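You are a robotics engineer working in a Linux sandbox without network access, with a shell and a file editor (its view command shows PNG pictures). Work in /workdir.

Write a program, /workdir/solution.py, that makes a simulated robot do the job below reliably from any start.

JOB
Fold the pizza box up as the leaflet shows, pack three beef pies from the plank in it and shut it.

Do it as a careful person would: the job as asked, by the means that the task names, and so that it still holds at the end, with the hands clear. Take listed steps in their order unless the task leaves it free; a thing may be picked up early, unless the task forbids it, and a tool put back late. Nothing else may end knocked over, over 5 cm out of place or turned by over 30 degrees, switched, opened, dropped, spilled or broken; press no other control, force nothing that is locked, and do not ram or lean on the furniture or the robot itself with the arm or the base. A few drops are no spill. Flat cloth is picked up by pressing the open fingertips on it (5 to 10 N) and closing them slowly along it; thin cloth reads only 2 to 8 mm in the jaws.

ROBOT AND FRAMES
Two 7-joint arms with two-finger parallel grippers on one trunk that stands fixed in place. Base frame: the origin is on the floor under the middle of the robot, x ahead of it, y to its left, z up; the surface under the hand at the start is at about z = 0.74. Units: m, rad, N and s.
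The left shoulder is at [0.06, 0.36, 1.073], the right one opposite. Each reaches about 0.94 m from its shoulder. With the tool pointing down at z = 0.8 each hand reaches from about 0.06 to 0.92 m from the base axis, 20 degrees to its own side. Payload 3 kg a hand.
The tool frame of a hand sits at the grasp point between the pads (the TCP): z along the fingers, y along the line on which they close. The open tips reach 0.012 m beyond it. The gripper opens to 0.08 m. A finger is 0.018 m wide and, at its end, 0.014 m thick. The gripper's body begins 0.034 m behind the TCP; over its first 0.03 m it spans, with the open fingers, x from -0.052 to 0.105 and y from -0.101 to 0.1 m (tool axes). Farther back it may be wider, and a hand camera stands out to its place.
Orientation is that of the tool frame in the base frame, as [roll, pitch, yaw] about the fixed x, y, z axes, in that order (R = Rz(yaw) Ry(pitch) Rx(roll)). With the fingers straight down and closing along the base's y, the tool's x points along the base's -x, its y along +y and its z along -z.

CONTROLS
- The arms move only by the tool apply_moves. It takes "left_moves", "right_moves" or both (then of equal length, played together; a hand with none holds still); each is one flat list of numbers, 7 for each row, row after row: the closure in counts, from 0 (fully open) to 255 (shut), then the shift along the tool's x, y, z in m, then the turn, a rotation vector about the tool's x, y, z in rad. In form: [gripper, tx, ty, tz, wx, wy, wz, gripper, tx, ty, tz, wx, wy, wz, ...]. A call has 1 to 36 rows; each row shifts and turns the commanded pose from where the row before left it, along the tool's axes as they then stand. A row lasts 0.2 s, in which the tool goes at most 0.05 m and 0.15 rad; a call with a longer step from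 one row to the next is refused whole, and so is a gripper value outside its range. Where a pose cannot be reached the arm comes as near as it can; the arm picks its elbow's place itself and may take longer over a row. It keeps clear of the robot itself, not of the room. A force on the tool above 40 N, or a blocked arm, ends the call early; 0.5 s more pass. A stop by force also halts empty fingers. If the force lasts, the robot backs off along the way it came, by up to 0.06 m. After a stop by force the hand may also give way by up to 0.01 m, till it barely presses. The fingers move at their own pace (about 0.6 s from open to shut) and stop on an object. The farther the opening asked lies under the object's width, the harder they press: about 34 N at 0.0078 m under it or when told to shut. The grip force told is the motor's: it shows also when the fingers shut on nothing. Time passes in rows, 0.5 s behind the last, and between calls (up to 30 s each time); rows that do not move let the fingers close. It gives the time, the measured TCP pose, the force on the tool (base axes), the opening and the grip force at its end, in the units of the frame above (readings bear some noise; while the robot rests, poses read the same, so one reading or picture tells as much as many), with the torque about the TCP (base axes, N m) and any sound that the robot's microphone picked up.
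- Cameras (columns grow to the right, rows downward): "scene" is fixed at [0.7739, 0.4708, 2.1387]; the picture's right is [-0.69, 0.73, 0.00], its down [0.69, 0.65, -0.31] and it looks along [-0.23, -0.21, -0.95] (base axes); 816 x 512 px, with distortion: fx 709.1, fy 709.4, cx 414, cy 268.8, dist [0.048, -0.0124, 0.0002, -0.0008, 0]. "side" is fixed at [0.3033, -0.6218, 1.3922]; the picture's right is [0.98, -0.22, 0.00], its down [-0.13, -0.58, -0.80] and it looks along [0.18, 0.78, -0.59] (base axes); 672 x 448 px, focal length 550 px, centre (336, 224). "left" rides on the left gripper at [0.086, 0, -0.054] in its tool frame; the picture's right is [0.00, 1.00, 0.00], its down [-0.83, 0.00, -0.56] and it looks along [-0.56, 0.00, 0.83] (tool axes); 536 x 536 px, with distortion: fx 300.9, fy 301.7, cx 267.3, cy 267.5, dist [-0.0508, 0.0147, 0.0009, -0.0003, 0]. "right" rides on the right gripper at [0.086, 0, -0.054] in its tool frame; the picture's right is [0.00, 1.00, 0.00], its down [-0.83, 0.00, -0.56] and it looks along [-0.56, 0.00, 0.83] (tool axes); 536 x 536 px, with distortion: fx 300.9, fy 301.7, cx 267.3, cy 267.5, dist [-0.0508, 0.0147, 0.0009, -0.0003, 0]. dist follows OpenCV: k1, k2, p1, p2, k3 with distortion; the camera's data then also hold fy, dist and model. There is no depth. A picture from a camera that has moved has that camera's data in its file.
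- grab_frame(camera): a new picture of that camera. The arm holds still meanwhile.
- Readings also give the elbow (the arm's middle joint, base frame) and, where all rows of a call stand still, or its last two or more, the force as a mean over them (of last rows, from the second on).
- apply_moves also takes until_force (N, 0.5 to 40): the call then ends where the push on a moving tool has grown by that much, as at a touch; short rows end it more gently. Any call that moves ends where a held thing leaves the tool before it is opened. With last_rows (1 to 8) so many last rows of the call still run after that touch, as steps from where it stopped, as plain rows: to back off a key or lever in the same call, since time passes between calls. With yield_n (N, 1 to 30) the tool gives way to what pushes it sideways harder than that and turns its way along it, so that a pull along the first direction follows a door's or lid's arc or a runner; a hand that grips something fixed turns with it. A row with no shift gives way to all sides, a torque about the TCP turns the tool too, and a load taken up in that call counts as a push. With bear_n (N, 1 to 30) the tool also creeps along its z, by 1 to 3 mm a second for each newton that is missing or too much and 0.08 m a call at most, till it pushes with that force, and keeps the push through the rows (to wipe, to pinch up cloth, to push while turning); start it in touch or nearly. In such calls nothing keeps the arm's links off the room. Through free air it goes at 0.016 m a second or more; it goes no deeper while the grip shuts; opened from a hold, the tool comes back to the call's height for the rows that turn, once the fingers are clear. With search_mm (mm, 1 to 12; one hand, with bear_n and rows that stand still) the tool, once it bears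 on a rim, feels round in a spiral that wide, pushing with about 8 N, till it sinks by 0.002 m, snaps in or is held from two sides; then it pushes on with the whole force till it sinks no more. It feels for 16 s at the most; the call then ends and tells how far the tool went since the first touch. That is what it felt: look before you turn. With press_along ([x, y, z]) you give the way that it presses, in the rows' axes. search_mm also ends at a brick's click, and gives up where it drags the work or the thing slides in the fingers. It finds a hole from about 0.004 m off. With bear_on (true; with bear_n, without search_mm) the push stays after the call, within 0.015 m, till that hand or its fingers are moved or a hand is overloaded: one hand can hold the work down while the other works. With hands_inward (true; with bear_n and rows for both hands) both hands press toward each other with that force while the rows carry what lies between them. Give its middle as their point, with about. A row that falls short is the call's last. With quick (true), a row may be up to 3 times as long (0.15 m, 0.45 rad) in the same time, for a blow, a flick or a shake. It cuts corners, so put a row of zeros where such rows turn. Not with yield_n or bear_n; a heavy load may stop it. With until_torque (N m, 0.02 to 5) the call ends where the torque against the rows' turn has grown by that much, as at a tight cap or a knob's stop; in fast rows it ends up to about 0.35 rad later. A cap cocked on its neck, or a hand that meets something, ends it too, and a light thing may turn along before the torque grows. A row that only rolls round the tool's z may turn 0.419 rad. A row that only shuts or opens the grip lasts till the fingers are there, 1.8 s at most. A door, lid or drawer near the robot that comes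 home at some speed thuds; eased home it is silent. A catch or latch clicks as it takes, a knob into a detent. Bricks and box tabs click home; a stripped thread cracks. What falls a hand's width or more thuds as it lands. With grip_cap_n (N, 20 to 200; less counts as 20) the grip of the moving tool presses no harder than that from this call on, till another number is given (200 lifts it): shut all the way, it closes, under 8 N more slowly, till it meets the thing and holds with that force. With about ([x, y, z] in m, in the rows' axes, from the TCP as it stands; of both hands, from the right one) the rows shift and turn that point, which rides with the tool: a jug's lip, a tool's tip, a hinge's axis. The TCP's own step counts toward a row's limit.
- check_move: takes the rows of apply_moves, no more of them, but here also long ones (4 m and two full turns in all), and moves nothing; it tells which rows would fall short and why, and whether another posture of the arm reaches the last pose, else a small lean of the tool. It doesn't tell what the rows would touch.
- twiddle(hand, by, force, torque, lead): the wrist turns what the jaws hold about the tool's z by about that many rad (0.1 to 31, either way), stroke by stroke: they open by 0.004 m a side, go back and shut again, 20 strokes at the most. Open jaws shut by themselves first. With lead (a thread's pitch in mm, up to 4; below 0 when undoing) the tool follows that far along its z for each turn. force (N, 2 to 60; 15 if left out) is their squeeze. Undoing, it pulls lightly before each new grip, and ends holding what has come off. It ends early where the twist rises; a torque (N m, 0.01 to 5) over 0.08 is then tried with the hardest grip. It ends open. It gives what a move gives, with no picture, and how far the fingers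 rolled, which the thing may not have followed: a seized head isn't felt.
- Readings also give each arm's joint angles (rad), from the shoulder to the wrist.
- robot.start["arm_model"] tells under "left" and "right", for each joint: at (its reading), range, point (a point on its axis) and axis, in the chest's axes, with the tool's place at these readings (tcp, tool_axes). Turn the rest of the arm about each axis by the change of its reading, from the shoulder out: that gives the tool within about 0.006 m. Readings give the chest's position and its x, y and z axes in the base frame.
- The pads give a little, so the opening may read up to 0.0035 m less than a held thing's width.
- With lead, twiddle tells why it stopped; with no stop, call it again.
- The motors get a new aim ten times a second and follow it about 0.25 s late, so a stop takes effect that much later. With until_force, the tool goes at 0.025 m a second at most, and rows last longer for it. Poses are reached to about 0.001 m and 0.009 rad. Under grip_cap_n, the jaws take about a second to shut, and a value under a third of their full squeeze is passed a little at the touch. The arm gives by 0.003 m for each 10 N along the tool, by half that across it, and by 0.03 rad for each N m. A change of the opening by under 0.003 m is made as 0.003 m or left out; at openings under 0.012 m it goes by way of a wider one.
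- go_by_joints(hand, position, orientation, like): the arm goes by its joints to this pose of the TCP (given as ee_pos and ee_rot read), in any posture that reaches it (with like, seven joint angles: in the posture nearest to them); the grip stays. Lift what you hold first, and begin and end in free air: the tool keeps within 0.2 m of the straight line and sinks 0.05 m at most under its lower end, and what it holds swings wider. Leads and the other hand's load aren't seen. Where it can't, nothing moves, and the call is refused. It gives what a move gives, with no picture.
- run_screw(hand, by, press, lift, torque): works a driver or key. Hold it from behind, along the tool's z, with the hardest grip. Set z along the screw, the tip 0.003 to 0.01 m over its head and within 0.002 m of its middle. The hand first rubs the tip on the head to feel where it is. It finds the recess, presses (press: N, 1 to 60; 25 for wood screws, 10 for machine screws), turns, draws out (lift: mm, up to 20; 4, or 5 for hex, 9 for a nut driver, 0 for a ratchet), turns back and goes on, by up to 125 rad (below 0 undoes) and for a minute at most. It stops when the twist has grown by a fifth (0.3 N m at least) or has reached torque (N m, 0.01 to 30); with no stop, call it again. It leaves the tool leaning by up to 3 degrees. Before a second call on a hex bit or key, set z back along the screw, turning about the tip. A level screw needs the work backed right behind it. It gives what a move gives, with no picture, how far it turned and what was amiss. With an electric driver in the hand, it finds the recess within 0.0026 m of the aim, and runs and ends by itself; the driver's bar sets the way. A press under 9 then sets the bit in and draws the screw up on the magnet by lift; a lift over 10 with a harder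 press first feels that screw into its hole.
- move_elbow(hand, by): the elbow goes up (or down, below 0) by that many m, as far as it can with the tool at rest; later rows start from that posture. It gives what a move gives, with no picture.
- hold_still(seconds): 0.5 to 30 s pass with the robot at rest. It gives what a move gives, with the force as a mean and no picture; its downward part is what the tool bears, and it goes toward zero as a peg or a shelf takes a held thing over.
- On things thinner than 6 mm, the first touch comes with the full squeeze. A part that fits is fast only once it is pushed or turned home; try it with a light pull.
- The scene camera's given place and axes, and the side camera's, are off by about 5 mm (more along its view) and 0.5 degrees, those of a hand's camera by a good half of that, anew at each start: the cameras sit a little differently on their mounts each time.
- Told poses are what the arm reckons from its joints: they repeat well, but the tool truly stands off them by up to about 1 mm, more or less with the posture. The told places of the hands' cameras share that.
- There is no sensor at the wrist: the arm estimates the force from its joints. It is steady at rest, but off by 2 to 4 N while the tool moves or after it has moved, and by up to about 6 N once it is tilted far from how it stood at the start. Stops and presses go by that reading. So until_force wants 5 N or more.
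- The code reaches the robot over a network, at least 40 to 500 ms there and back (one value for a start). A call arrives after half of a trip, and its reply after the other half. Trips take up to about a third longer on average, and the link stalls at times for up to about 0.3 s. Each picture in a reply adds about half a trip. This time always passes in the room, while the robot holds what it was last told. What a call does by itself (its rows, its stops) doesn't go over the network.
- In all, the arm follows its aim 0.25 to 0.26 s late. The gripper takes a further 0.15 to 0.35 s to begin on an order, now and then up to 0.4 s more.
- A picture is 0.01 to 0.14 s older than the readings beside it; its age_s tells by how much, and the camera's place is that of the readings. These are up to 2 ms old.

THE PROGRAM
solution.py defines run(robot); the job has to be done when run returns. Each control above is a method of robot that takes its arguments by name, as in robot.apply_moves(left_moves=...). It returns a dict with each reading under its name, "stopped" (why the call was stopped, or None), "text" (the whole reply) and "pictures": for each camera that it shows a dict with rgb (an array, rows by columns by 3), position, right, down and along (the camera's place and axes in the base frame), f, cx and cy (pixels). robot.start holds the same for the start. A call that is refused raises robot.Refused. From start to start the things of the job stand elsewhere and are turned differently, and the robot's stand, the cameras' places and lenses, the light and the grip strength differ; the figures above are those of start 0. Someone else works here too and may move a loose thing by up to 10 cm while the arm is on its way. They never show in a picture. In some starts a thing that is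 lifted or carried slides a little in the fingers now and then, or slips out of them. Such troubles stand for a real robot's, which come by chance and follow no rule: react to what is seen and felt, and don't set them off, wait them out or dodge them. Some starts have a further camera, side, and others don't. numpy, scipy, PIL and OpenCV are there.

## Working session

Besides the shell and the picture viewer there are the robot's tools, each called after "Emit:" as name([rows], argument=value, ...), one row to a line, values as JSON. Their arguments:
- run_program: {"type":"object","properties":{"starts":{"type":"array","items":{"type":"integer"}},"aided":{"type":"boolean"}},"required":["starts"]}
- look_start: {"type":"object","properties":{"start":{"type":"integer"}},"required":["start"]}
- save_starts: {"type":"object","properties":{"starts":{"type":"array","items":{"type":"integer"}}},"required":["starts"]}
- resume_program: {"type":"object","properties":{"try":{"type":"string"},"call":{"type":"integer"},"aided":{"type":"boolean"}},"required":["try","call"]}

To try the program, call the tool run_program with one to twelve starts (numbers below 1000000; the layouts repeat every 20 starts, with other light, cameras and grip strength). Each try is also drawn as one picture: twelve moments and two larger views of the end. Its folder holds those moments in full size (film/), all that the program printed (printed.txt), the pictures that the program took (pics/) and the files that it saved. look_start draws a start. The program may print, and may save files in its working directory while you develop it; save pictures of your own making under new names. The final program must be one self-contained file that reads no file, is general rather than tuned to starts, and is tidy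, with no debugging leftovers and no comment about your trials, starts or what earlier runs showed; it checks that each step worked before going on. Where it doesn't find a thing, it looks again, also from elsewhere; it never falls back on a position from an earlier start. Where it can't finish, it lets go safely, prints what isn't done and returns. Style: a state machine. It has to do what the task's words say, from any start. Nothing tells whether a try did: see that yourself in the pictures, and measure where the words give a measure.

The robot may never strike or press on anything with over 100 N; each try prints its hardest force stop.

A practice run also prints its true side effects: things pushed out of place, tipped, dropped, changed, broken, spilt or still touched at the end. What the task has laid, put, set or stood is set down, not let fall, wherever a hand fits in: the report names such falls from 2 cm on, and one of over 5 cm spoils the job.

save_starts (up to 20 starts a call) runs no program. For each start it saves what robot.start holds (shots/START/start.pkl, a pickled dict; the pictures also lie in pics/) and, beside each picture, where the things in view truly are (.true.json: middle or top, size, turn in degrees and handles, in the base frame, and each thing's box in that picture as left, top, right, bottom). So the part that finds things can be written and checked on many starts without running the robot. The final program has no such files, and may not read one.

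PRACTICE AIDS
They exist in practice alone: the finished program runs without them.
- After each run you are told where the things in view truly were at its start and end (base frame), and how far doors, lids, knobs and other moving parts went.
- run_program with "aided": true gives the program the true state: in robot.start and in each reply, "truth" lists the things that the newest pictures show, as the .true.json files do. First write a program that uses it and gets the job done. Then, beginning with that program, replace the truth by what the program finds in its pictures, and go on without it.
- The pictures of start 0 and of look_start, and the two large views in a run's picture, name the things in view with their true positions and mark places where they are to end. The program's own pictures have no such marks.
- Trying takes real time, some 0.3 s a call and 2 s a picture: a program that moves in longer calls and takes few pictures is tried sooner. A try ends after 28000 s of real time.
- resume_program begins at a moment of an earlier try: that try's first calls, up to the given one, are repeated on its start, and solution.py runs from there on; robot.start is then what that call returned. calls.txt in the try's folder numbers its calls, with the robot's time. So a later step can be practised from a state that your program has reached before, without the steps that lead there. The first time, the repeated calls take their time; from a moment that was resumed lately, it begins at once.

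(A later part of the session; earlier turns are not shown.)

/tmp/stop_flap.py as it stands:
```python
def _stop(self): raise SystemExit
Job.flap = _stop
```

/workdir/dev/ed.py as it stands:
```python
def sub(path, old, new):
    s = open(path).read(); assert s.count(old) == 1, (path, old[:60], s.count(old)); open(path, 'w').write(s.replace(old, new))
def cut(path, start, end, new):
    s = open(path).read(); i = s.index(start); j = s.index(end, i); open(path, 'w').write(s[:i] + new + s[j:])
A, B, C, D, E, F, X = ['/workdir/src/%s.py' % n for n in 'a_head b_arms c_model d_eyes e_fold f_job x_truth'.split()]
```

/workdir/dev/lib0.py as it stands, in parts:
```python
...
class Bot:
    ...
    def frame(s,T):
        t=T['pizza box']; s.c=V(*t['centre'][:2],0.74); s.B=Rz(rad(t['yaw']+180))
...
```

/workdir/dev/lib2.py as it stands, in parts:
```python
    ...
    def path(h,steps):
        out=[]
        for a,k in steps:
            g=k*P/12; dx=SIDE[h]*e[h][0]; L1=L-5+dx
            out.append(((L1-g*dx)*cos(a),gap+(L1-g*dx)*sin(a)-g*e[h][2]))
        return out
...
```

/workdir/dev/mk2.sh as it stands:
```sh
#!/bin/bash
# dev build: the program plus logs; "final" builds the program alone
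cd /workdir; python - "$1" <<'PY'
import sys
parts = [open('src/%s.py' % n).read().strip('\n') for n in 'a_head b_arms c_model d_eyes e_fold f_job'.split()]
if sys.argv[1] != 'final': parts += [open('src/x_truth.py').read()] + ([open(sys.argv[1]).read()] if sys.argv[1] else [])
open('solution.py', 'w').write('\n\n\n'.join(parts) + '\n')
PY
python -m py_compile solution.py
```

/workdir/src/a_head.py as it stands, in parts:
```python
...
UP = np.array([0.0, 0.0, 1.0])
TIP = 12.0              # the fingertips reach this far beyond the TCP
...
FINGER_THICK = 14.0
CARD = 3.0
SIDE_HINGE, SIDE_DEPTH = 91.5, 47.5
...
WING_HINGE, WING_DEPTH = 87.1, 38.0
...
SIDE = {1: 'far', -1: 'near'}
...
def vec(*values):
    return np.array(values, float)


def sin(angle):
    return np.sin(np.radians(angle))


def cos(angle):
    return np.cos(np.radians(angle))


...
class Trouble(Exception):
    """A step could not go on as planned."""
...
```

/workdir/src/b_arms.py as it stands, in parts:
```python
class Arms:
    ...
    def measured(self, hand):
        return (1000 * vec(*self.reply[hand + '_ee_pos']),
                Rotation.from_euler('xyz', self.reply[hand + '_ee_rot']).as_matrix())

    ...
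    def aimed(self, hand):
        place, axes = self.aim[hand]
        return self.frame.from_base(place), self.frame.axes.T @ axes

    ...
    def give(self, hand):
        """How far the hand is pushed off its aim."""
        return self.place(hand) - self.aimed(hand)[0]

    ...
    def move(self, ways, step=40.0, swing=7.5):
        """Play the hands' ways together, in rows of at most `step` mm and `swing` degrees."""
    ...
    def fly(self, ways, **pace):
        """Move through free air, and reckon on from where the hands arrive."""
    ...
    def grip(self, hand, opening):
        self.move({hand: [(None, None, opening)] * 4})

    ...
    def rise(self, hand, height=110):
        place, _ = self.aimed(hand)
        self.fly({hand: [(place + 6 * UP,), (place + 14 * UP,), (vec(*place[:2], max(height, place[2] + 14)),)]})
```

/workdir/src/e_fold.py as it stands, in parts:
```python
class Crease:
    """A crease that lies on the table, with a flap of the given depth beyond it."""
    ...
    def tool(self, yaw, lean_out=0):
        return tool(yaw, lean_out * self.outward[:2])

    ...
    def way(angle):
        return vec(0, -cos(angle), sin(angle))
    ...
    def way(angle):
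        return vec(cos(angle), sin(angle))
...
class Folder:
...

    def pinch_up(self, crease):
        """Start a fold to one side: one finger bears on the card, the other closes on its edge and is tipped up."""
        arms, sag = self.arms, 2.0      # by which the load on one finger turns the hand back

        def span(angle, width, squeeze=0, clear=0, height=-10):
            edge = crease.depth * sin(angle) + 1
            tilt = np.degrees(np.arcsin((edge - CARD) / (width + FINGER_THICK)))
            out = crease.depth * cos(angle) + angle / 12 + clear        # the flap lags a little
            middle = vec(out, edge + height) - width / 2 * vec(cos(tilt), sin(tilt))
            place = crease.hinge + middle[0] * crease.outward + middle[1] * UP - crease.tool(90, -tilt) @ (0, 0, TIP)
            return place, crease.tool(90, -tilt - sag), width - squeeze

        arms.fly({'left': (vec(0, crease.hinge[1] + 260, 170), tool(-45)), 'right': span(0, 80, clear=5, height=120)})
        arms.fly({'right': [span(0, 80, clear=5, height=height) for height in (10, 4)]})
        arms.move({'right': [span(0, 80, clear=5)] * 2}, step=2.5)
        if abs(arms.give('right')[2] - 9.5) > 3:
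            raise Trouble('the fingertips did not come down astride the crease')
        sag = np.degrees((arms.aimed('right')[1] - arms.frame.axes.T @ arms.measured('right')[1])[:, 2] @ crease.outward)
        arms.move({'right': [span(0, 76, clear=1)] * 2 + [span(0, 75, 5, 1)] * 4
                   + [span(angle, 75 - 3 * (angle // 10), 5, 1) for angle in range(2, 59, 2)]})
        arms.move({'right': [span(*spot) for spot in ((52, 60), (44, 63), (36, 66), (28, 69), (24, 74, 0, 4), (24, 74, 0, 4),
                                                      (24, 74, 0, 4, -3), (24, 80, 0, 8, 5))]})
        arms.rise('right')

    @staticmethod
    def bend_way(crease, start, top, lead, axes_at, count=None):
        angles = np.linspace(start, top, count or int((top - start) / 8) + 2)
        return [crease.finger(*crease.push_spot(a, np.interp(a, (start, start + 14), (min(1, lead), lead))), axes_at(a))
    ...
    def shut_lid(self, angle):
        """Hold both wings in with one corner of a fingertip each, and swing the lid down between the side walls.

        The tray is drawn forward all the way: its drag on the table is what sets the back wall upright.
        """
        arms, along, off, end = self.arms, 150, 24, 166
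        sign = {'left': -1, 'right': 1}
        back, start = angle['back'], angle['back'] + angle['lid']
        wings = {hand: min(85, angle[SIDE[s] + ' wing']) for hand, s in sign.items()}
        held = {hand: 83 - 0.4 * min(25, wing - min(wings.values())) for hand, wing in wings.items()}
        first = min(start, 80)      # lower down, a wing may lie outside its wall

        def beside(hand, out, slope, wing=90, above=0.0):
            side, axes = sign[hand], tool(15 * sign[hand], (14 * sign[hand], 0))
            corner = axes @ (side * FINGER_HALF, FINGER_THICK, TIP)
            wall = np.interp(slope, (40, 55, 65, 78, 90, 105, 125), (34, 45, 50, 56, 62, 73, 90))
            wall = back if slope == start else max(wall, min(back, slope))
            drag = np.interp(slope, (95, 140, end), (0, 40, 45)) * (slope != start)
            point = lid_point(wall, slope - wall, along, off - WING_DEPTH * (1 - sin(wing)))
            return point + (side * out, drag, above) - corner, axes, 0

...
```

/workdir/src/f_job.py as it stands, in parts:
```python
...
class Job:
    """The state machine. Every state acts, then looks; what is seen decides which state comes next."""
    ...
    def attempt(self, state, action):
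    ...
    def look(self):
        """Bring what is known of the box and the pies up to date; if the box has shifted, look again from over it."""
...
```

```bash
cd /workdir; cat src/c_model.py src/d_eyes.py
```

```text
def card_layout():
    """The creases (name: parent, hinge, outward) and the convex pieces (crease, outline) of the flat card."""
    def across(*half):
        return list(half) + [(-u, v) for u, v in reversed(half)]

    top, inner, lid = WALL_HINGE + WALL_HEIGHT, WALL_HINGE + WALL_HEIGHT + TOP_WIDTH, -WALL_HINGE - WALL_HEIGHT
    creases = {'front': (None, (0, WALL_HINGE), (0, 1)), 'top': ('front', (0, top), (0, 1)),
               'inner': ('top', (0, inner), (0, 1)), 'back': (None, (0, -WALL_HINGE), (0, -1)),
               'lid': ('back', (0, lid), (0, -1)), 'flap': ('lid', (0, -FLAP_HINGE), (0, -1))}
    pieces = [(None, across((SIDE_HINGE, -WALL_HINGE), (SIDE_HINGE, WALL_HINGE))),
              ('front', across((93, WALL_HINGE), (93, top))), ('top', across((89, top), (89, inner))),
              ('inner', across((88.5, inner), (85.5, inner + INNER_DEPTH))),
              ('back', across((91, -WALL_HINGE), (91, lid))), ('lid', across((WING_HINGE, lid), (WING_HINGE, -FLAP_HINGE))),
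              ('flap', across((81, -FLAP_HINGE), (70, -FLAP_HINGE - FLAP_DEPTH - 0.3)))]
    for s, side in SIDE.items():
        creases[f'{side} side'] = None, (s * SIDE_HINGE, 0), (s, 0)
        creases[f'{side} wing'] = 'lid', (s * WING_HINGE, 0), (s, 0)
        half = [(f'{side} side', [(SIDE_HINGE, -95), (138.7, -95), (138.7, 95), (SIDE_HINGE, 95)]),
                (f'{side} wing', [(WING_HINGE, -151.5), (96, -154.5), (103, -160), (111, -169), (119, -181),
                                  (125.3, -194), (125.3, -305), (WING_HINGE, -320)]),
                ('inner', [(35, inner + INNER_DEPTH), (68, inner + INNER_DEPTH), (67, 200), (36, 200)])]
        for e, tip in ((1, 152.7), (-1, 148.8)):
            creases[f'{side} {END[e]} ear'] = f'{side} side', (0, e * EAR_HINGE), (0, e)
            half.append((f'{side} {END[e]} ear', [(u, e * v) for u, v in (
                (94, EAR_HINGE), (136.7, EAR_HINGE), (136.7, tip - 19), (127.5, tip), (94, tip))]))
        pieces += [(name, [(s * u, v) for u, v in outline]) for name, outline in half]
    return creases, pieces


CREASES, PIECES = card_layout()
PRISMS = [np.array([(u, v, z) for z in (0, CARD) for u, v in outline], float) for _, outline in PIECES]
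SPANS = [slice(end - len(prism), end) for prism, end in zip(PRISMS, np.cumsum([len(prism) for prism in PRISMS]))]
COORDINATES = ['x', 'y', 'heading', *CREASES]


class Box:
    """The card's place on the table and the angles of its creases, as one vector in the order of COORDINATES."""

    def __init__(self, state):
        self.state = np.array(state, float)
        self.frame = Frame(*state[:3])
        self.angle = dict(zip(CREASES, self.state[3:]))

    def having(self, values):
        return Box([values.get(name, value) for name, value in zip(COORDINATES, self.state)])

    def corners(self):
        """The corners of all pieces in the base frame, the outer face's before the inner face's."""
        poses = {None: (self.frame.axes, self.frame.origin)}
        for name, (parent, hinge, (a, b)) in CREASES.items():
            (axes, origin), pivot = poses[parent], vec(*hinge, CARD / 2)
            bend = cv2.Rodrigues(np.radians(self.angle[name]) * vec(b, -a, 0))[0]
            poses[name] = axes @ bend, origin + axes @ (pivot - bend @ pivot)
        return np.concatenate([prism @ poses[name][0].T + poses[name][1] for (name, _), prism in zip(PIECES, PRISMS)])


class View:
    """A picture from a hand's camera, straightened, with its colours taken relative to the grey of the table."""

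    FINGER = ((-0.47, 0.24), (-0.33, 0.24), (-0.33, 0.58), (-0.58, 0.62), (-0.66, 0.75), (0, 0.75), (0, 1), (-1, 1),
              (-1, 0.62), (-0.68, 0.46), (-0.64, 0.24))     # where an open finger shows, in focal lengths

    def __init__(self, hand, picture, mount):
        self.hand, self.mount = hand, mount
        self.position = 1000 * vec(*picture['position'])
        self.axes = np.array([picture['right'], picture['down'], picture['along']], float)
        self.focal, self.centre = vec(picture['f'], picture.get('fy', picture['f'])), vec(picture['cx'], picture['cy'])
        matrix = np.vstack([np.c_[np.diag(self.focal), self.centre], (0, 0, 1)])
        rgb = cv2.undistort(np.ascontiguousarray(picture['rgb']), matrix, vec(*picture.get('dist', [0] * 5)))
        red, green, blue = np.log(cv2.GaussianBlur(rgb.astype(np.float32), (0, 0), 0.6) + 2).transpose(2, 0, 1)
        self.clear = np.ones(green.shape, np.uint8)
        for mirror in (1, -1):
            cv2.fillPoly(self.clear, [np.int32(np.array(self.FINGER) * (mirror, 1) * self.focal + self.centre)], 0)
        grey = (np.abs(red - green) < 0.14) & (np.abs(green - blue) < 0.14) & (green > 3.5)
        grey = grey if grey.sum() > 2000 else np.abs(green - blue) <= np.abs(green - blue).min()
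        self.yellow = green - blue - np.median((green - blue)[grey])
        self.red = red - green - np.median((red - green)[grey])
        card = np.clip(self.yellow / 0.1 - 1.6, -1, np.clip(2 - 20 * (self.red - 0.72 * self.yellow), 0, 1))
        self.card = self._halved(cv2.dilate(card, None) * self.clear)       # drawings come out a pixel too wide
        self.steps = [self._halved((np.tanh(np.abs(cv2.Sobel(green, -1, dx, 1 - dx, scale=1 / 8)) / 0.04) - 0.4) * self.clear)
                      for dx in (1, 0)]

    @staticmethod
    def _halved(image):
        return cv2.resize(image.astype(np.float32), None, fx=0.5, fy=0.5, interpolation=cv2.INTER_AREA)

    def project(self, points, mount=None):
        """Pixels of points in the base frame; `mount` is the shift and turn by which the camera sits off its place."""
        mount = self.mount if mount is None else mount
        seen = ((points - self.position) @ self.axes.T - mount[:3]) @ cv2.Rodrigues(np.radians(mount[3:]))[0]
        return np.clip(seen[..., :2] / np.maximum(seen[..., 2:], 5), -5, 5) * self.focal + self.centre

    def sample(self, image, pixels):
        return cv2.remap(image, pixels.astype(np.float32), None, cv2.INTER_LINEAR)

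    def draw(self, corners, mount=None):
        """The card as it would show at half size: one number for each face and each cut edge, 0 beside the card."""
        canvas = np.zeros(self.card.shape, np.uint8)
        pixels = np.int32(np.round((self.project(corners, mount) - 0.5) * 4))
        middles = np.array([corners[span].mean(0) for span in SPANS])
        depth = np.linalg.norm(middles - self.position, axis=1) + 1000 * (middles[:, 2] < TABLE_Z + 6)
        for index in np.argsort(-depth):
            span = SPANS[index]
            inner = (span.start + span.stop) // 2
            faces_camera = (corners[inner] - corners[span.start]) @ (self.position - middles[index]) > 0
            cv2.fillConvexPoly(canvas, cv2.convexHull(pixels[span]), 2 * int(index) + 1, shift=3)
            cv2.fillConvexPoly(canvas, pixels[inner:span.stop] if faces_camera else pixels[span.start:inner],
                               2 * int(index) + 2, shift=3)
        return canvas

    def likeness(self, corners):
        """Rewards card colour under the drawing and steps in brightness along its lines."""
        canvas = self.draw(corners)
        return float(self.card[canvas > 0].sum()
                     + 1.5 * ((self.steps[0][:, 1:] + self.steps[0][:, :-1])[canvas[:, 1:] != canvas[:, :-1]].sum()
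                              + (self.steps[1][1:] + self.steps[1][:-1])[canvas[1:] != canvas[:-1]].sum()) / 2)

    def outline(self, corners, mount):
        """Points on the card's outline as weights of the corners, their normals, and how far out the picture has them."""
        pixels, weights, normals = self.project(corners, mount), [], []
        for span in SPANS:
            hull = span.start + cv2.convexHull(np.float32(pixels[span]), returnPoints=False)[:, 0]
            for a, b in zip(hull, np.roll(hull, -1)):
                dx, dy = pixels[b] - pixels[a]
                count = int(min(np.hypot(dx, dy), 600) / 7)
                for share in (np.arange(count) + 0.5) / max(count, 1):
                    weights.append(np.bincount([a, b], [1 - share, share], len(corners)))
                    normals.append(vec(dy, -dx) / np.hypot(dx, dy))
        weights, normals = np.reshape(weights, (-1, len(corners))), np.reshape(normals, (-1, 2))
        lines = self.project(weights @ corners, mount)[:, None] + np.arange(-6, 6.5, 0.5)[:, None] * normals[:, None]
        covered = self.sample(np.float32(self.draw(corners, mount) > 0), (lines[:, 20:] - 0.5) / 2).max(1) > 0.3
        free = ~covered & (self.sample(np.float32(self.clear), lines).min(1) > 0.9)
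        solid = np.clip(self.sample(self.yellow, lines) / 0.2 - 0.3, 0, 1)[free]
        sharp = (solid[:, :3].mean(1) > 0.7) & (solid[:, -3:].mean(1) < 0.3)
        return weights[free], normals[free], np.where(sharp, solid.sum(1) / 2 - 6.25, np.nan)
class Eyes:
    """Finds the card and the pies in the pictures of the hands' cameras."""

    SHIFTS = ({'x': 1}, {'y': 1}, {'heading': 0.3}, {'heading': 0.3, 'x': -1})
    COUPLED = ({'front': 1, 'top': -1}, {'front': 1, 'inner': -2}, {'top': 1, 'inner': -1}, {'back': 1, 'lid': -1.2})

    def __init__(self, robot):
        self.robot = robot
        self.mounts = {hand: np.zeros(6) for hand in HANDS}

    def picture(self, hand):
        return View(hand, self.robot.grab_frame(camera=hand)['pictures'][hand], self.mounts[hand])

    @staticmethod
    def likeness(state, views):
        corners = Box(state).corners()
        if corners[:, 2].min() < TABLE_Z - 2.5 or state[3:].min() < -6:
            return -np.inf
        return sum(view.likeness(corners) for view in views)

    @staticmethod
    def climb(score, state, moves, sizes):
        """Try the moves in ever smaller steps, and keep those that raise the score."""
        ways = [vec(*[move.get(name, 0) for name in COORDINATES]) for move in moves]
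        best = score(state)
        for size in sizes:
            for _ in range(6):
                before = best
                for step in [sign * size * way for way in ways for sign in (1, -1)]:
                    trial = score(state + step)
                    if trial > best:
                        best, state = trial, state + step
                if best == before:
                    break
        return state

    @staticmethod
    def refine(state, views, slack, mount_slack, groups):
        """Least squares on the card's outline. Views of one group share a correction to their camera's mount.

        Gives the state, the corrections and the share of the outline that fits.
        """
        count = len(state)
        prior = np.r_[state, np.zeros(6 * (max(groups) + 1))]
        slack = np.r_[slack, np.tile(np.repeat(mount_slack, 3), max(groups) + 1)]

        def mounts(values):
            return [view.mount + values[count + 6 * group:][:6] for view, group in zip(views, groups)]

        def reach(values):
            corners = Box(values[:count]).corners()
            return np.concatenate([(view.project(weights @ corners, mount) * normals).sum(1)
                                   for view, mount, (weights, normals, _) in zip(views, mounts(values), outlines)])

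        values = prior
        for scale in (4, 3, 2, 1, 0.7, 0.7):
            outlines = [view.outline(Box(values[:count]).corners(), mount) for view, mount in zip(views, mounts(values))]
            misses = np.concatenate([outline[2] for outline in outlines])
            here, seen = reach(values), np.isfinite(misses)
            slopes = np.array([reach(values + 0.05 * unit) - here for unit in np.eye(len(values))]).T[seen] / 0.05
            weighted = slopes.T / (1 + (misses[seen] / scale) ** 2)
            values = values + np.linalg.solve(weighted @ slopes + np.diag(slack ** -2),
                                              weighted @ misses[seen] + (prior - values) / slack ** 2)
        return values[:count], values[count:].reshape(-1, 6), np.sum(np.abs(misses[seen]) < 1.5) / max(len(misses), 60)

    def calibrate(self, box, views):
        """Learn how the cameras sit on their mounts from many views of the flat card."""
        state, corrections, share = self.refine(box.state, views, np.r_[30, 30, 10, [0.01] * len(CREASES)], (5, 0.4),
                                                [HANDS.index(view.hand) for view in views])
        if share < 0.7:
            raise Trouble('the views of the card do not agree')
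        for hand, correction in zip(HANDS, corrections):
            self.mounts[hand] += correction
        return Box(state)

    def track(self, box, views, expected, fixed):
        """Follow the card after a step that usually leaves the `expected` angles; the `fixed` ones are known."""
        box = box.having(fixed)
        usual = box.having({**expected, **fixed})
        loose = [name for name in CREASES if name not in fixed]
        worked = [name for name in loose if name in expected]
        rate, cap = np.array([(0, 0)] * 3 + [(2, 40) if name in worked else (25, 250) for name in CREASES]).T

        def score(state):
            return self.likeness(state, views) - np.minimum(rate * np.abs(state - usual.state), cap).sum()

        state = max((self.climb(score, start.state, self.SHIFTS, (24, 8, 3)) for start in [box] + [usual] * bool(worked)), key=score)
        for name in worked + loose:
            state = max([state] + [Box(state).having({name: angle}).state for angle in range(0, 126, 5)], key=score)
        bends = [{name: 1} for name in loose] + [move for move in self.COUPLED if set(move) <= set(worked)]
        state = self.climb(score, state, bends + list(self.SHIFTS), (8, 4, 2))
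        slack = [4 if name in worked else 2 if name in loose and angle else 0.01 for name, angle in Box(state).angle.items()]
        state, _, share = self.refine(state, views, np.r_[20, 20, 5, slack], (0.7, 0.1), range(len(views)))
        return Box(np.r_[state[:3], np.round(state[3:], 1)]) if share > 0.75 else None

    def search(self, shape, views):
        """Look all over the table for a card that is folded like `shape`."""
        score = partial(self.likeness, views=views)
        places = sorted((np.r_[x, y, heading, shape.state[3:]] for x in range(250, 800, 50) for y in range(-350, 450, 50)
                         for heading in range(-180, 180, 20)), key=score, reverse=True)
        fits = []
        while places and len(fits) < 8:
            state = self.climb(score, places[0], self.SHIFTS, (24, 10, 4))
            state, _, share = self.refine(state, views, np.r_[30, 30, 10, [0.01] * len(CREASES)], (5, 0.4), range(len(views)))
            fits.append((share * score(state), share, state))
            places = [place for place in places[1:] if np.abs((place - state)[:3] / (80, 80, 25)).max() > 1]
        _, share, state = max(fits, key=lambda fit: fit[0])
        return Box(state) if share > 0.55 else None

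    @staticmethod
    def pies(views, known):
        """The middles of the pies in view, with those of the `known` ones that are out of view."""
        def near(point, others):
            return any(np.linalg.norm((point - other)[:2]) < 45 for other in others)

        cell, corner = 2.0, vec(150, -450, 0)
        grid = corner + np.dstack([*np.mgrid[:380, :620] * cell, np.full((380, 620), TABLE_Z + 31)])
        radius = cell * np.hypot(*np.mgrid[-19:20, -19:20])
        disc, ring = np.float32((radius < 26) * np.maximum(radius, 12)), np.float32((radius > 31) & (radius < 38))
        sums = np.zeros((3,) + grid.shape[:2], np.float32)
        for view in views:
            pixels = view.project(grid)
            yellow, clear = view.sample(view.yellow, pixels), view.sample(np.float32(view.clear), pixels)
            sums += np.array([np.clip((yellow - 0.42) / 0.14, 0, 1), yellow > 0.15, np.ones_like(yellow)]) * clear
        seen = np.minimum(sums[2], 1)

        def mean(image, kernel):
            return cv2.filter2D(image / np.maximum(sums[2], 1), -1, kernel) / np.maximum(cv2.filter2D(seen, -1, kernel), 1)

        in_view = cv2.filter2D(seen, -1, disc / disc.sum())
        score, raised = (mean(sums[0], disc) - mean(sums[0], ring)) * (in_view > 0.8), mean(sums[1], ring) > 0.35
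        found = []
        while score.max() > 0.5:
            peak = np.unravel_index(score.argmax(), score.shape)
            around = np.linalg.norm(grid - grid[peak], axis=2) < 45
            middle = grid[around & (score > 0.9 * score[peak])].mean(0)
            ray = middle - np.mean([view.position for view in views], axis=0)
            middle -= ray / ray[2] * PLANK * (not raised[peak])
            found.append(vec(*middle[:2], TABLE_Z + PIE_HEIGHT / 2 + PLANK * raised[peak]))
            score[around] = 0
        cells = [tuple(np.clip((pie - corner)[:2] / cell, 0, np.subtract(seen.shape, 1)).astype(int)) for pie in known]
        return found + [pie for pie, at in zip(known, cells) if in_view[at] < 0.98 and not near(pie, found)]
```

```bash
cd /workdir; python - <<'EOF'
import sys; sys.path.insert(0,'dev')
from ed import *
sub(E, "drag = np.interp(slope, (95, 140, end), (0, 40, 45))", "drag = np.interp(slope, (95, 135, end), (0, 44, 50))")
sub(E, """        The tray is drawn forward all the way: its drag on the table is what sets the back wall upright.
""", """        Only its friction on the table holds the tray. So the lid goes up slowly and on a low arc, which bears on the
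        tray; once the lid is over, the tray is drawn forward, and its drag sets the back wall upright.
""")
sub(D, '''        """Look all over the table for a card that is folded like `shape`."""''', '''        """Look all over the table for a card that is folded like `shape` and faces roughly the same way."""''')
sub(D, """        places = sorted((np.r_[x, y, heading, shape.state[3:]] for x in range(250, 800, 50) for y in range(-350, 450, 50)
                         for heading in range(-180, 180, 20)), key=score, reverse=True)""", """        places = sorted((np.r_[x, y, shape.frame.heading + twist, shape.state[3:]] for twist in range(-60, 61, 20)
                         for x in range(250, 800, 50) for y in range(-350, 450, 50)), key=score, reverse=True)""")
EOF
python dev/rs.py 107_start30 start_wings:0 /tmp/stop_flap.py
```

```text
call 200 [503. -22.  -0.  90.  80.  99.   0.   0.   1.  89.  21.  90.  90.  89.
   3.  90.  92.]
```

Emit:
resume_program(try="107_start30", call=200, aided=true)

```text
start 30: the program ran to its end; ended at 552 s after 37 calls; force stops 1, the hardest at 40 N; side effects: none; picture: runs/126_start30/film.png
truly, at the start (base frame, m): pizza box middle [0.606, 0.196, 0.741], turned 171.0 degrees; beef pie middle [0.68, 0.505, 0.766], turned -94.0 degrees; pizza box inside top [0.606, 0.194, 0.743], turned 171.0 degrees; beef pie middle [0.581, 0.499, 0.766], turned -54.0 degrees; beef pie middle [0.484, 0.517, 0.766], turned -14.0 degrees; pizza box back wall middle [0.588, 0.077, 0.741], turned to -0.0 degrees (shut 90.0, open 0.0); pizza box right back ear middle [0.474, 0.095, 0.741], turned to 0.0 degrees (shut 90.0, open 0.0); pizza box right side middle [0.492, 0.214, 0.741], turned to 0.0 degrees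 (shut 90.0, open 0.0); pizza box left back ear middle [0.702, 0.06, 0.741], turned to 0.0 degrees (shut 90.0, open 0.0); pizza box lid middle [0.57, -0.037, 0.741], turned to 0.0 degrees (shut 90.0, open 0.0); plank middle [0.581, 0.505, 0.746], turned 86.0 degrees; pizza box left side middle [0.72, 0.178, 0.741], turned to 0.0 degrees (shut 90.0, open 0.0); pizza box right front ear middle [0.511, 0.335, 0.741], turned to -0.0 degrees (shut 90.0, open 0.0); pizza box right lid wing middle [0.465, -0.024, 0.741], turned to 0.0 degrees (shut 90.0, open 0.0); pizza box left lid wing middle [0.674, -0.057, 0.741], turned to 0.0 degrees (shut 90.0, open 0.0); pizza box front wall middle [0.625, 0.315, 0.741], turned to -0.0 degrees (shut 90.0, open 0.0)
truly, at the end (base frame, m): pizza box middle [0.506, -0.022, 0.742], turned -180.0 degrees; beef pie middle [0.68, 0.505, 0.766], turned -94.0 degrees; pizza box inside top [0.506, -0.023, 0.743], turned -180.0 degrees; beef pie middle [0.581, 0.499, 0.766], turned -54.0 degrees; beef pie middle [0.484, 0.517, 0.766], turned -14.0 degrees; pizza box wall top middle [0.505, 0.072, 0.79], turned to 79.8 degrees (shut 90.0, open 0.0); pizza box inner wall middle [0.505, 0.068, 0.767], turned to 99.2 degrees (shut 90.0, open 0.0); pizza box front wall middle [0.505, 0.075, 0.766], turned to 89.5 degrees (shut 90.0, open 0.0); pizza box lid middle [0.507, -0.258, 0.741], turned to 0.0 degrees (shut 90.0, open 0.0); pizza box left side middle [0.598, -0.021, 0.766], turned to 88.7 degrees (shut 90.0, open 0.0); pizza box right side middle [0.414, -0.022, 0.766], turned to 88.7 degrees (shut 90.0, open 0.0); pizza box right lid wing middle [0.406, -0.262, 0.755], turned to 44.2 degrees (shut 90.0, open 0.0); pizza box left lid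 wing middle [0.607, -0.261, 0.755], turned to 46.0 degrees (shut 90.0, open 0.0); pizza box back wall middle [0.506, -0.142, 0.742], turned to -0.0 degrees (shut 90.0, open 0.0); pizza box right back ear middle [0.441, -0.115, 0.766], turned to 91.0 degrees (shut 90.0, open 0.0); pizza box left back ear middle [0.571, -0.114, 0.766], turned to 90.4 degrees (shut 90.0, open 0.0)
truly, parts that move: pizza box back wall turns from 90 (shut) to 0 (open) degrees: -0 at the start, -0.1 to 0.1 on the way, -0 at the end; pizza box right back ear turns from 90 (shut) to 0 (open) degrees: 0 at the start, 0 to 91 on the way, 91 at the end; pizza box right side turns from 90 (shut) to 0 (open) degrees: 0 at the start, 0 to 88.7 on the way, 88.7 at the end; pizza box left back ear turns from 90 (shut) to 0 (open) degrees: 0 at the start, 0 to 90.4 on the way, 90.4 at the end; pizza box lid turns from 90 (shut) to 0 (open) degrees: 0 at the start, -0.1 to 0.1 on the way, 0 at the end; pizza box left side turns from 90 (shut) to 0 (open) degrees: 0 at the start, 0 to 88.7 on the way, 88.7 at the end; pizza box right front ear turns from 90 (shut) to 0 (open) degrees: -0 at the start, -0 to -0 on the way, -0 at the end; pizza box right lid wing turns from 90 (shut) to 0 (open) degrees: 0 at the start, 0 to 89.8 on the way, 44.2 at the end
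While lifting a wing: stopped in row 3 (right hand): the force on the tool passed its limit at 40 N (the readings are from after the stop); the commanded pose is now the measured one
```

```bash
cd /workdir; cut -c1-230 runs/126_start30/log.txt; grep -E "pinch_up|let_go" runs/126_start30/trace.txt | cut -c1-200
```

```text
find          t=471 box 503 -22 -0.2 front=90 top=80 inner=99 fS=89 fW=22 fFe=90 fBe=90 nS=89 nW=3 nFe=90 nBe=92 !TRUE [-0.1 -0.1 -0.2] nFe=0
STOP 494 pinch_up/lift_one r[-81 -249 31] e[0 0 0] F[-2 -1 6] w62.8 g0 elb 28 -23 y270 q3 0.3 0.1 nW=21
    stopped in row 3 (right hand): the force on the tool passed its limit at 40 N (the readings are from after the
  TROUBLE stopped in row 3 (right hand): the force on the tool passed its limit at 40 N (t
lift_wing     t=511 box 506 -22 -0.3 nW=20 !TRUE [-0.1 -0.1 -0.2] nFe=0
wings         t=551 box 506 -22 0.1 fW=45 nW=43 !TRUE [ 0.2 -0.4 -0.2] nFe=0
476 pinch_up/lift_one l[-1 10 171] e[-0.8 0.3 0.7] F[0 -1 -1] w80.0 g0 r[-91 -250 134] e[-0.7 -0.3 0.1] F[-2 -2 -1] w79.6 g0 elb 28 2 y270 q3 0.3 0.0 fFe=90
478 pinch_up/lift_one r[-90 -250 18] e[0.6 0.1 -0.2] F[-2 -0 1] w79.6 g0 elb 28 -4 y270 q3 0.3 0.0 
480 pinch_up/lift_one r[-89 -250 13] e[1 0.4 9.5] F[-9 -5 25] w78.8 g0 elb 28 -0 y270 q3 0.3 -0.0 
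493 pinch_up/lift_one r[-80 -249 30] e[0.8 1.1 7.7] F[-9 0 25] w56.2 g5 elb 28 -24 y270 q3 0.3 0.1 nW=50
STOP 494 pinch_up/lift_one r[-81 -249 31] e[0 0 0] F[-2 -1 6] w62.8 g0 elb 28 -23 y270 q3 0.3 0.1 nW=21
498 back_out/let_go r[-85 -249 24] e[1.6 0.8 6.9] F[-8 -1 27] w58.5 g0 elb 28 -20 y270 q3 0.3 0.1 
499 rise/let_go l[-2 11 184] e[-0.8 0.5 -0.2] F[1 -1 -1] w80.0 g0 elb 26 -20 y273 q3 0.3 0.1 
501 rise/let_go r[-83 -249 140] e[2.5 0 -9.6] F[-2 0 -2] w60.5 g0 elb 26 -1 y273 q3 0.3 0.2 
```

```bash
cd /workdir; python - <<'EOF'
import sys; sys.path.insert(0,'dev')
from ed import *
cut(E, "    def pinch_up(", "    @staticmethod\n    def bend_way", '''    def pinch_up(self, crease):
        """Start a fold to one side: one finger bears on the card, the other closes on its edge and is tipped up."""
        arms, sag = self.arms, 2.0      # by which the load on one finger turns the hand back

        def span(angle, width, squeeze=0, clear=1, height=-9):
            edge = crease.depth * sin(angle) + 1
            tilt = np.degrees(np.arcsin((edge - CARD) / (width + FINGER_THICK)))
            out = crease.depth * cos(angle) + angle / 12 + clear        # the flap lags a little
            middle = vec(out, edge + height) - width / 2 * vec(cos(tilt), sin(tilt))
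            place = crease.hinge + middle[0] * crease.outward + middle[1] * UP - crease.tool(90, -tilt) @ (0, 0, TIP)
            return place, crease.tool(90, -tilt - sag), width - squeeze

        arms.fly({'left': (vec(0, crease.hinge[1] + 260, 170), tool(-45)), 'right': span(0, 80, 0, 5, 120)})
        arms.fly({'right': [span(0, 80, 0, 5, height) for height in (10, 4)]})
        arms.move({'right': [span(0, 80, 0, 5)] * 2}, step=2.5)
        if abs(arms.give('right')[2] - 8.5) > 3:
            raise Trouble('the fingertips did not come down astride the crease')
        sag = np.degrees((arms.aimed('right')[1] - arms.frame.axes.T @ arms.measured('right')[1])[:, 2] @ crease.outward)
        squeeze = 6.5 + arms.give('right') @ crease.outward
        arms.move({'right': [span(0, 76, 0, 3)] * 3 + [span(0, 75, 2)] * 3 + [span(0, 75, squeeze)] * 4
                   + [span(angle, 75 - 3 * (angle // 10), squeeze) for angle in range(2, 59, 2)]})
        arms.move({'right': [span(angle, 60, squeeze, clear, height) for angle, clear, height in (
            (58, 1, -4), (58, 1, -1), (54, 2, 1), (46, 4, 2), (38, 6, 3), (30, 8, 4))]})
        arms.grip('right', 80)
        arms.rise('right')

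''')
EOF
cat > /tmp/x7.py <<'EOF'
def _try(self):
    for name, hinge, depth, v in (('side', SIDE_HINGE, SIDE_DEPTH, 0), ('wing', WING_HINGE, WING_DEPTH, -250)):
        for side in (1, -1):
            self.usual = {f'{SIDE[side]} {name}': 21}
            self.attempt('lift_side', partial(self.folder.pinch_up, Crease((side * hinge, v), (side, 0), depth)))
            self.look()
    raise SystemExit
Job.sides = _try
EOF
python dev/rs.py 115_start20 place:1 /tmp/x7.py
```

```text
call 39 [437. -18.  -1.  -1.   1.   0.  -1.   1.   2.  -0.   2.  -1.  -2.   0.
   1.  -0.  -1.]
```

Emit:
resume_program(try="115_start20", call=39, aided=true)

```text
start 20: the program ran to its end; ended at 222 s after 63 calls; force stops 2, the hardest at 40 N; side effects: none; picture: runs/127_start20/film.png
truly, at the start (base frame, m): pizza box middle [0.433, 0.145, 0.741], turned -157.0 degrees; beef pie middle [0.491, 0.568, 0.766], turned 44.0 degrees; pizza box inside top [0.434, 0.143, 0.743], turned -157.0 degrees; beef pie middle [0.628, 0.427, 0.766], turned 124.0 degrees; beef pie middle [0.568, 0.506, 0.766], turned 84.0 degrees; pizza box back wall middle [0.48, 0.034, 0.741], turned to -0.0 degrees (shut 90.0, open 0.0); pizza box inner wall middle [0.365, 0.306, 0.741], turned to 0.0 degrees (shut 90.0, open 0.0); pizza box left back ear middle [0.586, 0.079, 0.741], turned to 0.0 degrees (shut 90.0, open 0.0); pizza box lid middle [0.525, -0.073, 0.741], turned to 0.0 degrees (shut 90.0, open 0.0); pizza box right back ear middle [0.374, -0.011, 0.741], turned to 0.0 degrees (shut 90.0, open 0.0); pizza box wall top middle [0.376, 0.281, 0.741], turned to -0.0 degrees (shut 90.0, open 0.0); pizza box left lid wing middle [0.624, -0.035, 0.741], turned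 to 0.0 degrees (shut 90.0, open 0.0); pizza box left side middle [0.54, 0.19, 0.741], turned to 0.0 degrees (shut 90.0, open 0.0); pizza box front wall middle [0.386, 0.256, 0.741], turned to -0.0 degrees (shut 90.0, open 0.0); pizza box right lid wing middle [0.429, -0.117, 0.741], turned to 0.0 degrees (shut 90.0, open 0.0); pizza box right side middle [0.327, 0.1, 0.741], turned to 0.0 degrees (shut 90.0, open 0.0)
truly, at the end (base frame, m): pizza box middle [0.443, -0.016, 0.741], turned 179.0 degrees; beef pie middle [0.491, 0.568, 0.766], turned 44.0 degrees; pizza box inside top [0.443, -0.018, 0.743], turned 179.0 degrees; beef pie middle [0.628, 0.427, 0.766], turned 124.0 degrees; beef pie middle [0.568, 0.506, 0.766], turned 84.0 degrees; pizza box lid middle [0.437, -0.253, 0.741], turned to -0.0 degrees (shut 90.0, open 0.0); pizza box front wall middle [0.446, 0.104, 0.742], turned to 0.0 degrees (shut 90.0, open 0.0); pizza box wall top middle [0.447, 0.132, 0.742], turned to -0.0 degrees (shut 90.0, open 0.0); pizza box back wall middle [0.44, -0.137, 0.741], turned to -0.0 degrees (shut 90.0, open 0.0); pizza box left lid wing middle [0.543, -0.259, 0.742], turned to 0.7 degrees (shut 90.0, open 0.0); pizza box inner wall middle [0.448, 0.159, 0.742], turned to 0.0 degrees (shut 90.0, open 0.0); pizza box right lid wing middle [0.331, -0.253, 0.742], turned to 0.3 degrees (shut 90.0, open 0.0); pizza box left front ear middle [0.562, 0.103, 0.742], turned to 0.3 degrees (shut 90.0, open 0.0); pizza box lid flap middle [0.434, -0.364, 0.742], turned to 0.3 degrees (shut 90.0, open 0.0); pizza box right front ear middle [0.331, 0.109, 0.742], turned to 0.2 degrees (shut 90.0, open 0.0); pizza box left side middle [0.559, -0.019, 0.742], turned to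 1.1 degrees (shut 90.0, open 0.0)
truly, parts that move: pizza box back wall turns from 90 (shut) to 0 (open) degrees: -0 at the start, -0.1 to 0.1 on the way, -0 at the end; pizza box inner wall turns from 90 (shut) to 0 (open) degrees: 0 at the start, 0 to 0 on the way, 0 at the end; pizza box left back ear turns from 90 (shut) to 0 (open) degrees: 0 at the start, 0 to 0.3 on the way, 0.3 at the end; pizza box lid turns from 90 (shut) to 0 (open) degrees: 0 at the start, 0 to 0.1 on the way, -0 at the end; pizza box right back ear turns from 90 (shut) to 0 (open) degrees: 0 at the start, 0 to 0.5 on the way, 0.4 at the end; pizza box wall top turns from 90 (shut) to 0 (open) degrees: -0 at the start, -0 to -0 on the way, -0 at the end; pizza box left lid wing turns from 90 (shut) to 0 (open) degrees: 0 at the start, 0 to 0.7 on the way, 0.7 at the end; pizza box left side turns from 90 (shut) to 0 (open) degrees: 0 at the start, 0 to 1.3 on the way, 1.1 at the end
While lifting a side wall: stopped in row 4 (right hand): the force on the tool passed its limit at 40 N (the readings are from after the stop); the commanded pose is now the measured one
While letting go: stopped in row 22 (right hand): the force on the tool passed its limit at 40 N (the readings are from after the stop); the commanded pose is now the measured one
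```

```bash
cd /workdir; cut -c1-230 runs/127_start20/log.txt; grep -E "pinch_up|let_go" runs/127_start20/trace.txt | grep -v " l\[" | cut -c1-200
```

```text
find          t=82 box 437 -18 -0.5 flap=2 fW=2 fBe=-2
lift_side     t=116 box 443 -18 -0.8 
STOP 129 pinch_up/attempt r[-102 1 14] e[0 0 0] F[0 1 1] w73.1 g0 elb 6 -8 y354 q3 -0.1 0.0 
    stopped in row 4 (right hand): the force on the tool passed its limit at 40 N (the readings are from after the
  TROUBLE stopped in row 4 (right hand): the force on the tool passed its limit at 40 N (t
STOP 134 back_out/let_go r[-104 2 15] e[0 0 0] F[-1 -0 0] w80.1 g0 elb 6 -11 y354 q3 -0.1 0.0 
    stopped in row 22 (right hand): the force on the tool passed its limit at 40 N (the readings are from after th
lift_side     t=147 box 444 -17 -0.9 
lift_side     t=181 box 447 -16 -1.2 
lift_side     t=221 box 443 -16 -1.7 
89 pinch_up/attempt r[104 0 17] e[0 0.2 -0.5] F[0 -0 2] w79.4 g0 elb 3 1 y352 q3 -0.1 -0.0 
91 pinch_up/attempt r[105 0 14] e[0.8 0.4 9.7] F[-4 -5 22] w80.1 g2 elb 3 0 y352 q3 -0.1 -0.0 
100 pinch_up/attempt r[95 1 32] e[0.7 1.3 6.4] F[-3 1 12] w51.4 g0 elb 3 131 y352 q3 -0.1 -0.6 
101 pinch_up/attempt r[93 1 33] e[2.1 1 6.3] F[3 -1 12] w50.8 g0 elb 3 148 y352 q3 -0.1 -0.7 
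103 pinch_up/attempt r[112 -0 32] e[0.7 -0.2 0.5] F[-0 -1 1] w52.2 g0 elb 3 62 y352 q3 -0.1 -0.3 
105 grip/pinch_up r[111 -0 32] e[0.5 -0.3 0.8] F[0 -1 1] w80.1 g0 elb 3 61 y352 q3 -0.1 -0.3 
107 rise/pinch_up r[111 -0 111] e[0.5 -0.2 1 ] F[1 -0 -1] w80.1 g0 elb 3 49 y352 q3 -0.1 -0.4 
125 pinch_up/attempt r[-104 -0 18] e[0.3 -0.5 -0.2] F[-0 -0 1] w80.1 g0 elb 6 -20 y354 q3 -0.1 0.1 
127 pinch_up/attempt r[-104 1 14] e[0.8 0.7 9.5] F[-5 -6 24] w79.4 g0 elb 6 -13 y354 q3 -0.1 0.0 
STOP 129 pinch_up/attempt r[-102 1 14] e[0 0 0] F[0 1 1] w73.1 g0 elb 6 -8 y354 q3 -0.1 0.0 
STOP 134 back_out/let_go r[-104 2 15] e[0 0 0] F[-1 -0 0] w80.1 g0 elb 6 -11 y354 q3 -0.1 0.0 
138 rise/let_go r[-104 2 150] e[0.8 0.1 0 ] F[1 1 -1] w80.1 g0 elb 8 -2 y359 q3 -0.1 0.2 
154 pinch_up/attempt r[90 -250 18] e[-0.8 0.3 0.1] F[1 -1 2] w80.1 g0 elb 4 12 y265 q3 0.1 -0.1 
156 pinch_up/attempt r[90 -250 14] e[-0.2 0.5 9.1] F[-4 -2 26] w80.1 g0 elb 5 10 y265 q3 0.1 -0.0 
164 pinch_up/attempt r[83 -249 28] e[-0.4 1.1 6.5] F[-2 -1 15] w52.5 g0 elb 5 37 y265 q3 0.1 -0.1 
166 pinch_up/attempt r[82 -249 29] e[0.8 1.2 6.4] F[2 -0 14] w52.2 g0 elb 4 39 y265 q3 0.1 -0.1 
168 pinch_up/attempt r[98 -250 29] e[-0.2 0.5 0.2] F[-0 0 0] w52.8 g0 elb 4 27 y265 q3 0.1 -0.1 
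170 grip/pinch_up r[98 -250 29] e[-0.1 0.4 0.3] F[-0 0 0] w79.8 g0 elb 4 27 y265 q3 0.1 -0.1 
171 rise/pinch_up r[99 -250 110] e[0.2 -0.1 -0.5] F[1 -0 0] w79.8 g0 elb 4 24 y265 q3 0.1 -0.3 
190 pinch_up/attempt r[-90 -250 18] e[0.5 -0 0.2] F[-1 -0 1] w79.8 g0 elb 4 20 y265 q3 0.1 0.1 
192 pinch_up/attempt r[-90 -250 14] e[0.7 0.2 9 ] F[-8 -1 27] w79.1 g0 elb 4 10 y265 q3 0.1 0.2 
205 pinch_up/attempt r[-79 -250 28] e[4.3 0.5 6.4] F[2 -2 18] w53.6 g0 elb 4 21 y265 q3 0.1 -0.2 
206 pinch_up/attempt r[-78 -250 29] e[2.9 0.4 6.1] F[-3 -1 20] w52.8 g0 elb 4 20 y265 q3 0.1 -0.2 
208 pinch_up/attempt r[-97 -250 29] e[1.1 -0 0.4] F[1 -0 1] w54.2 g0 elb 4 20 y265 q3 0.1 -0.2 
210 grip/pinch_up r[-97 -250 29] e[1.1 -0 0.6] F[0 -0 1] w79.8 g0 elb 4 20 y265 q3 0.1 -0.2 
212 rise/pinch_up r[-99 -251 110] e[-0 -0.6 0.1] F[1 -0 -1] w80.1 g0 elb 4 -14 y265 q3 0.1 -0.3 
```

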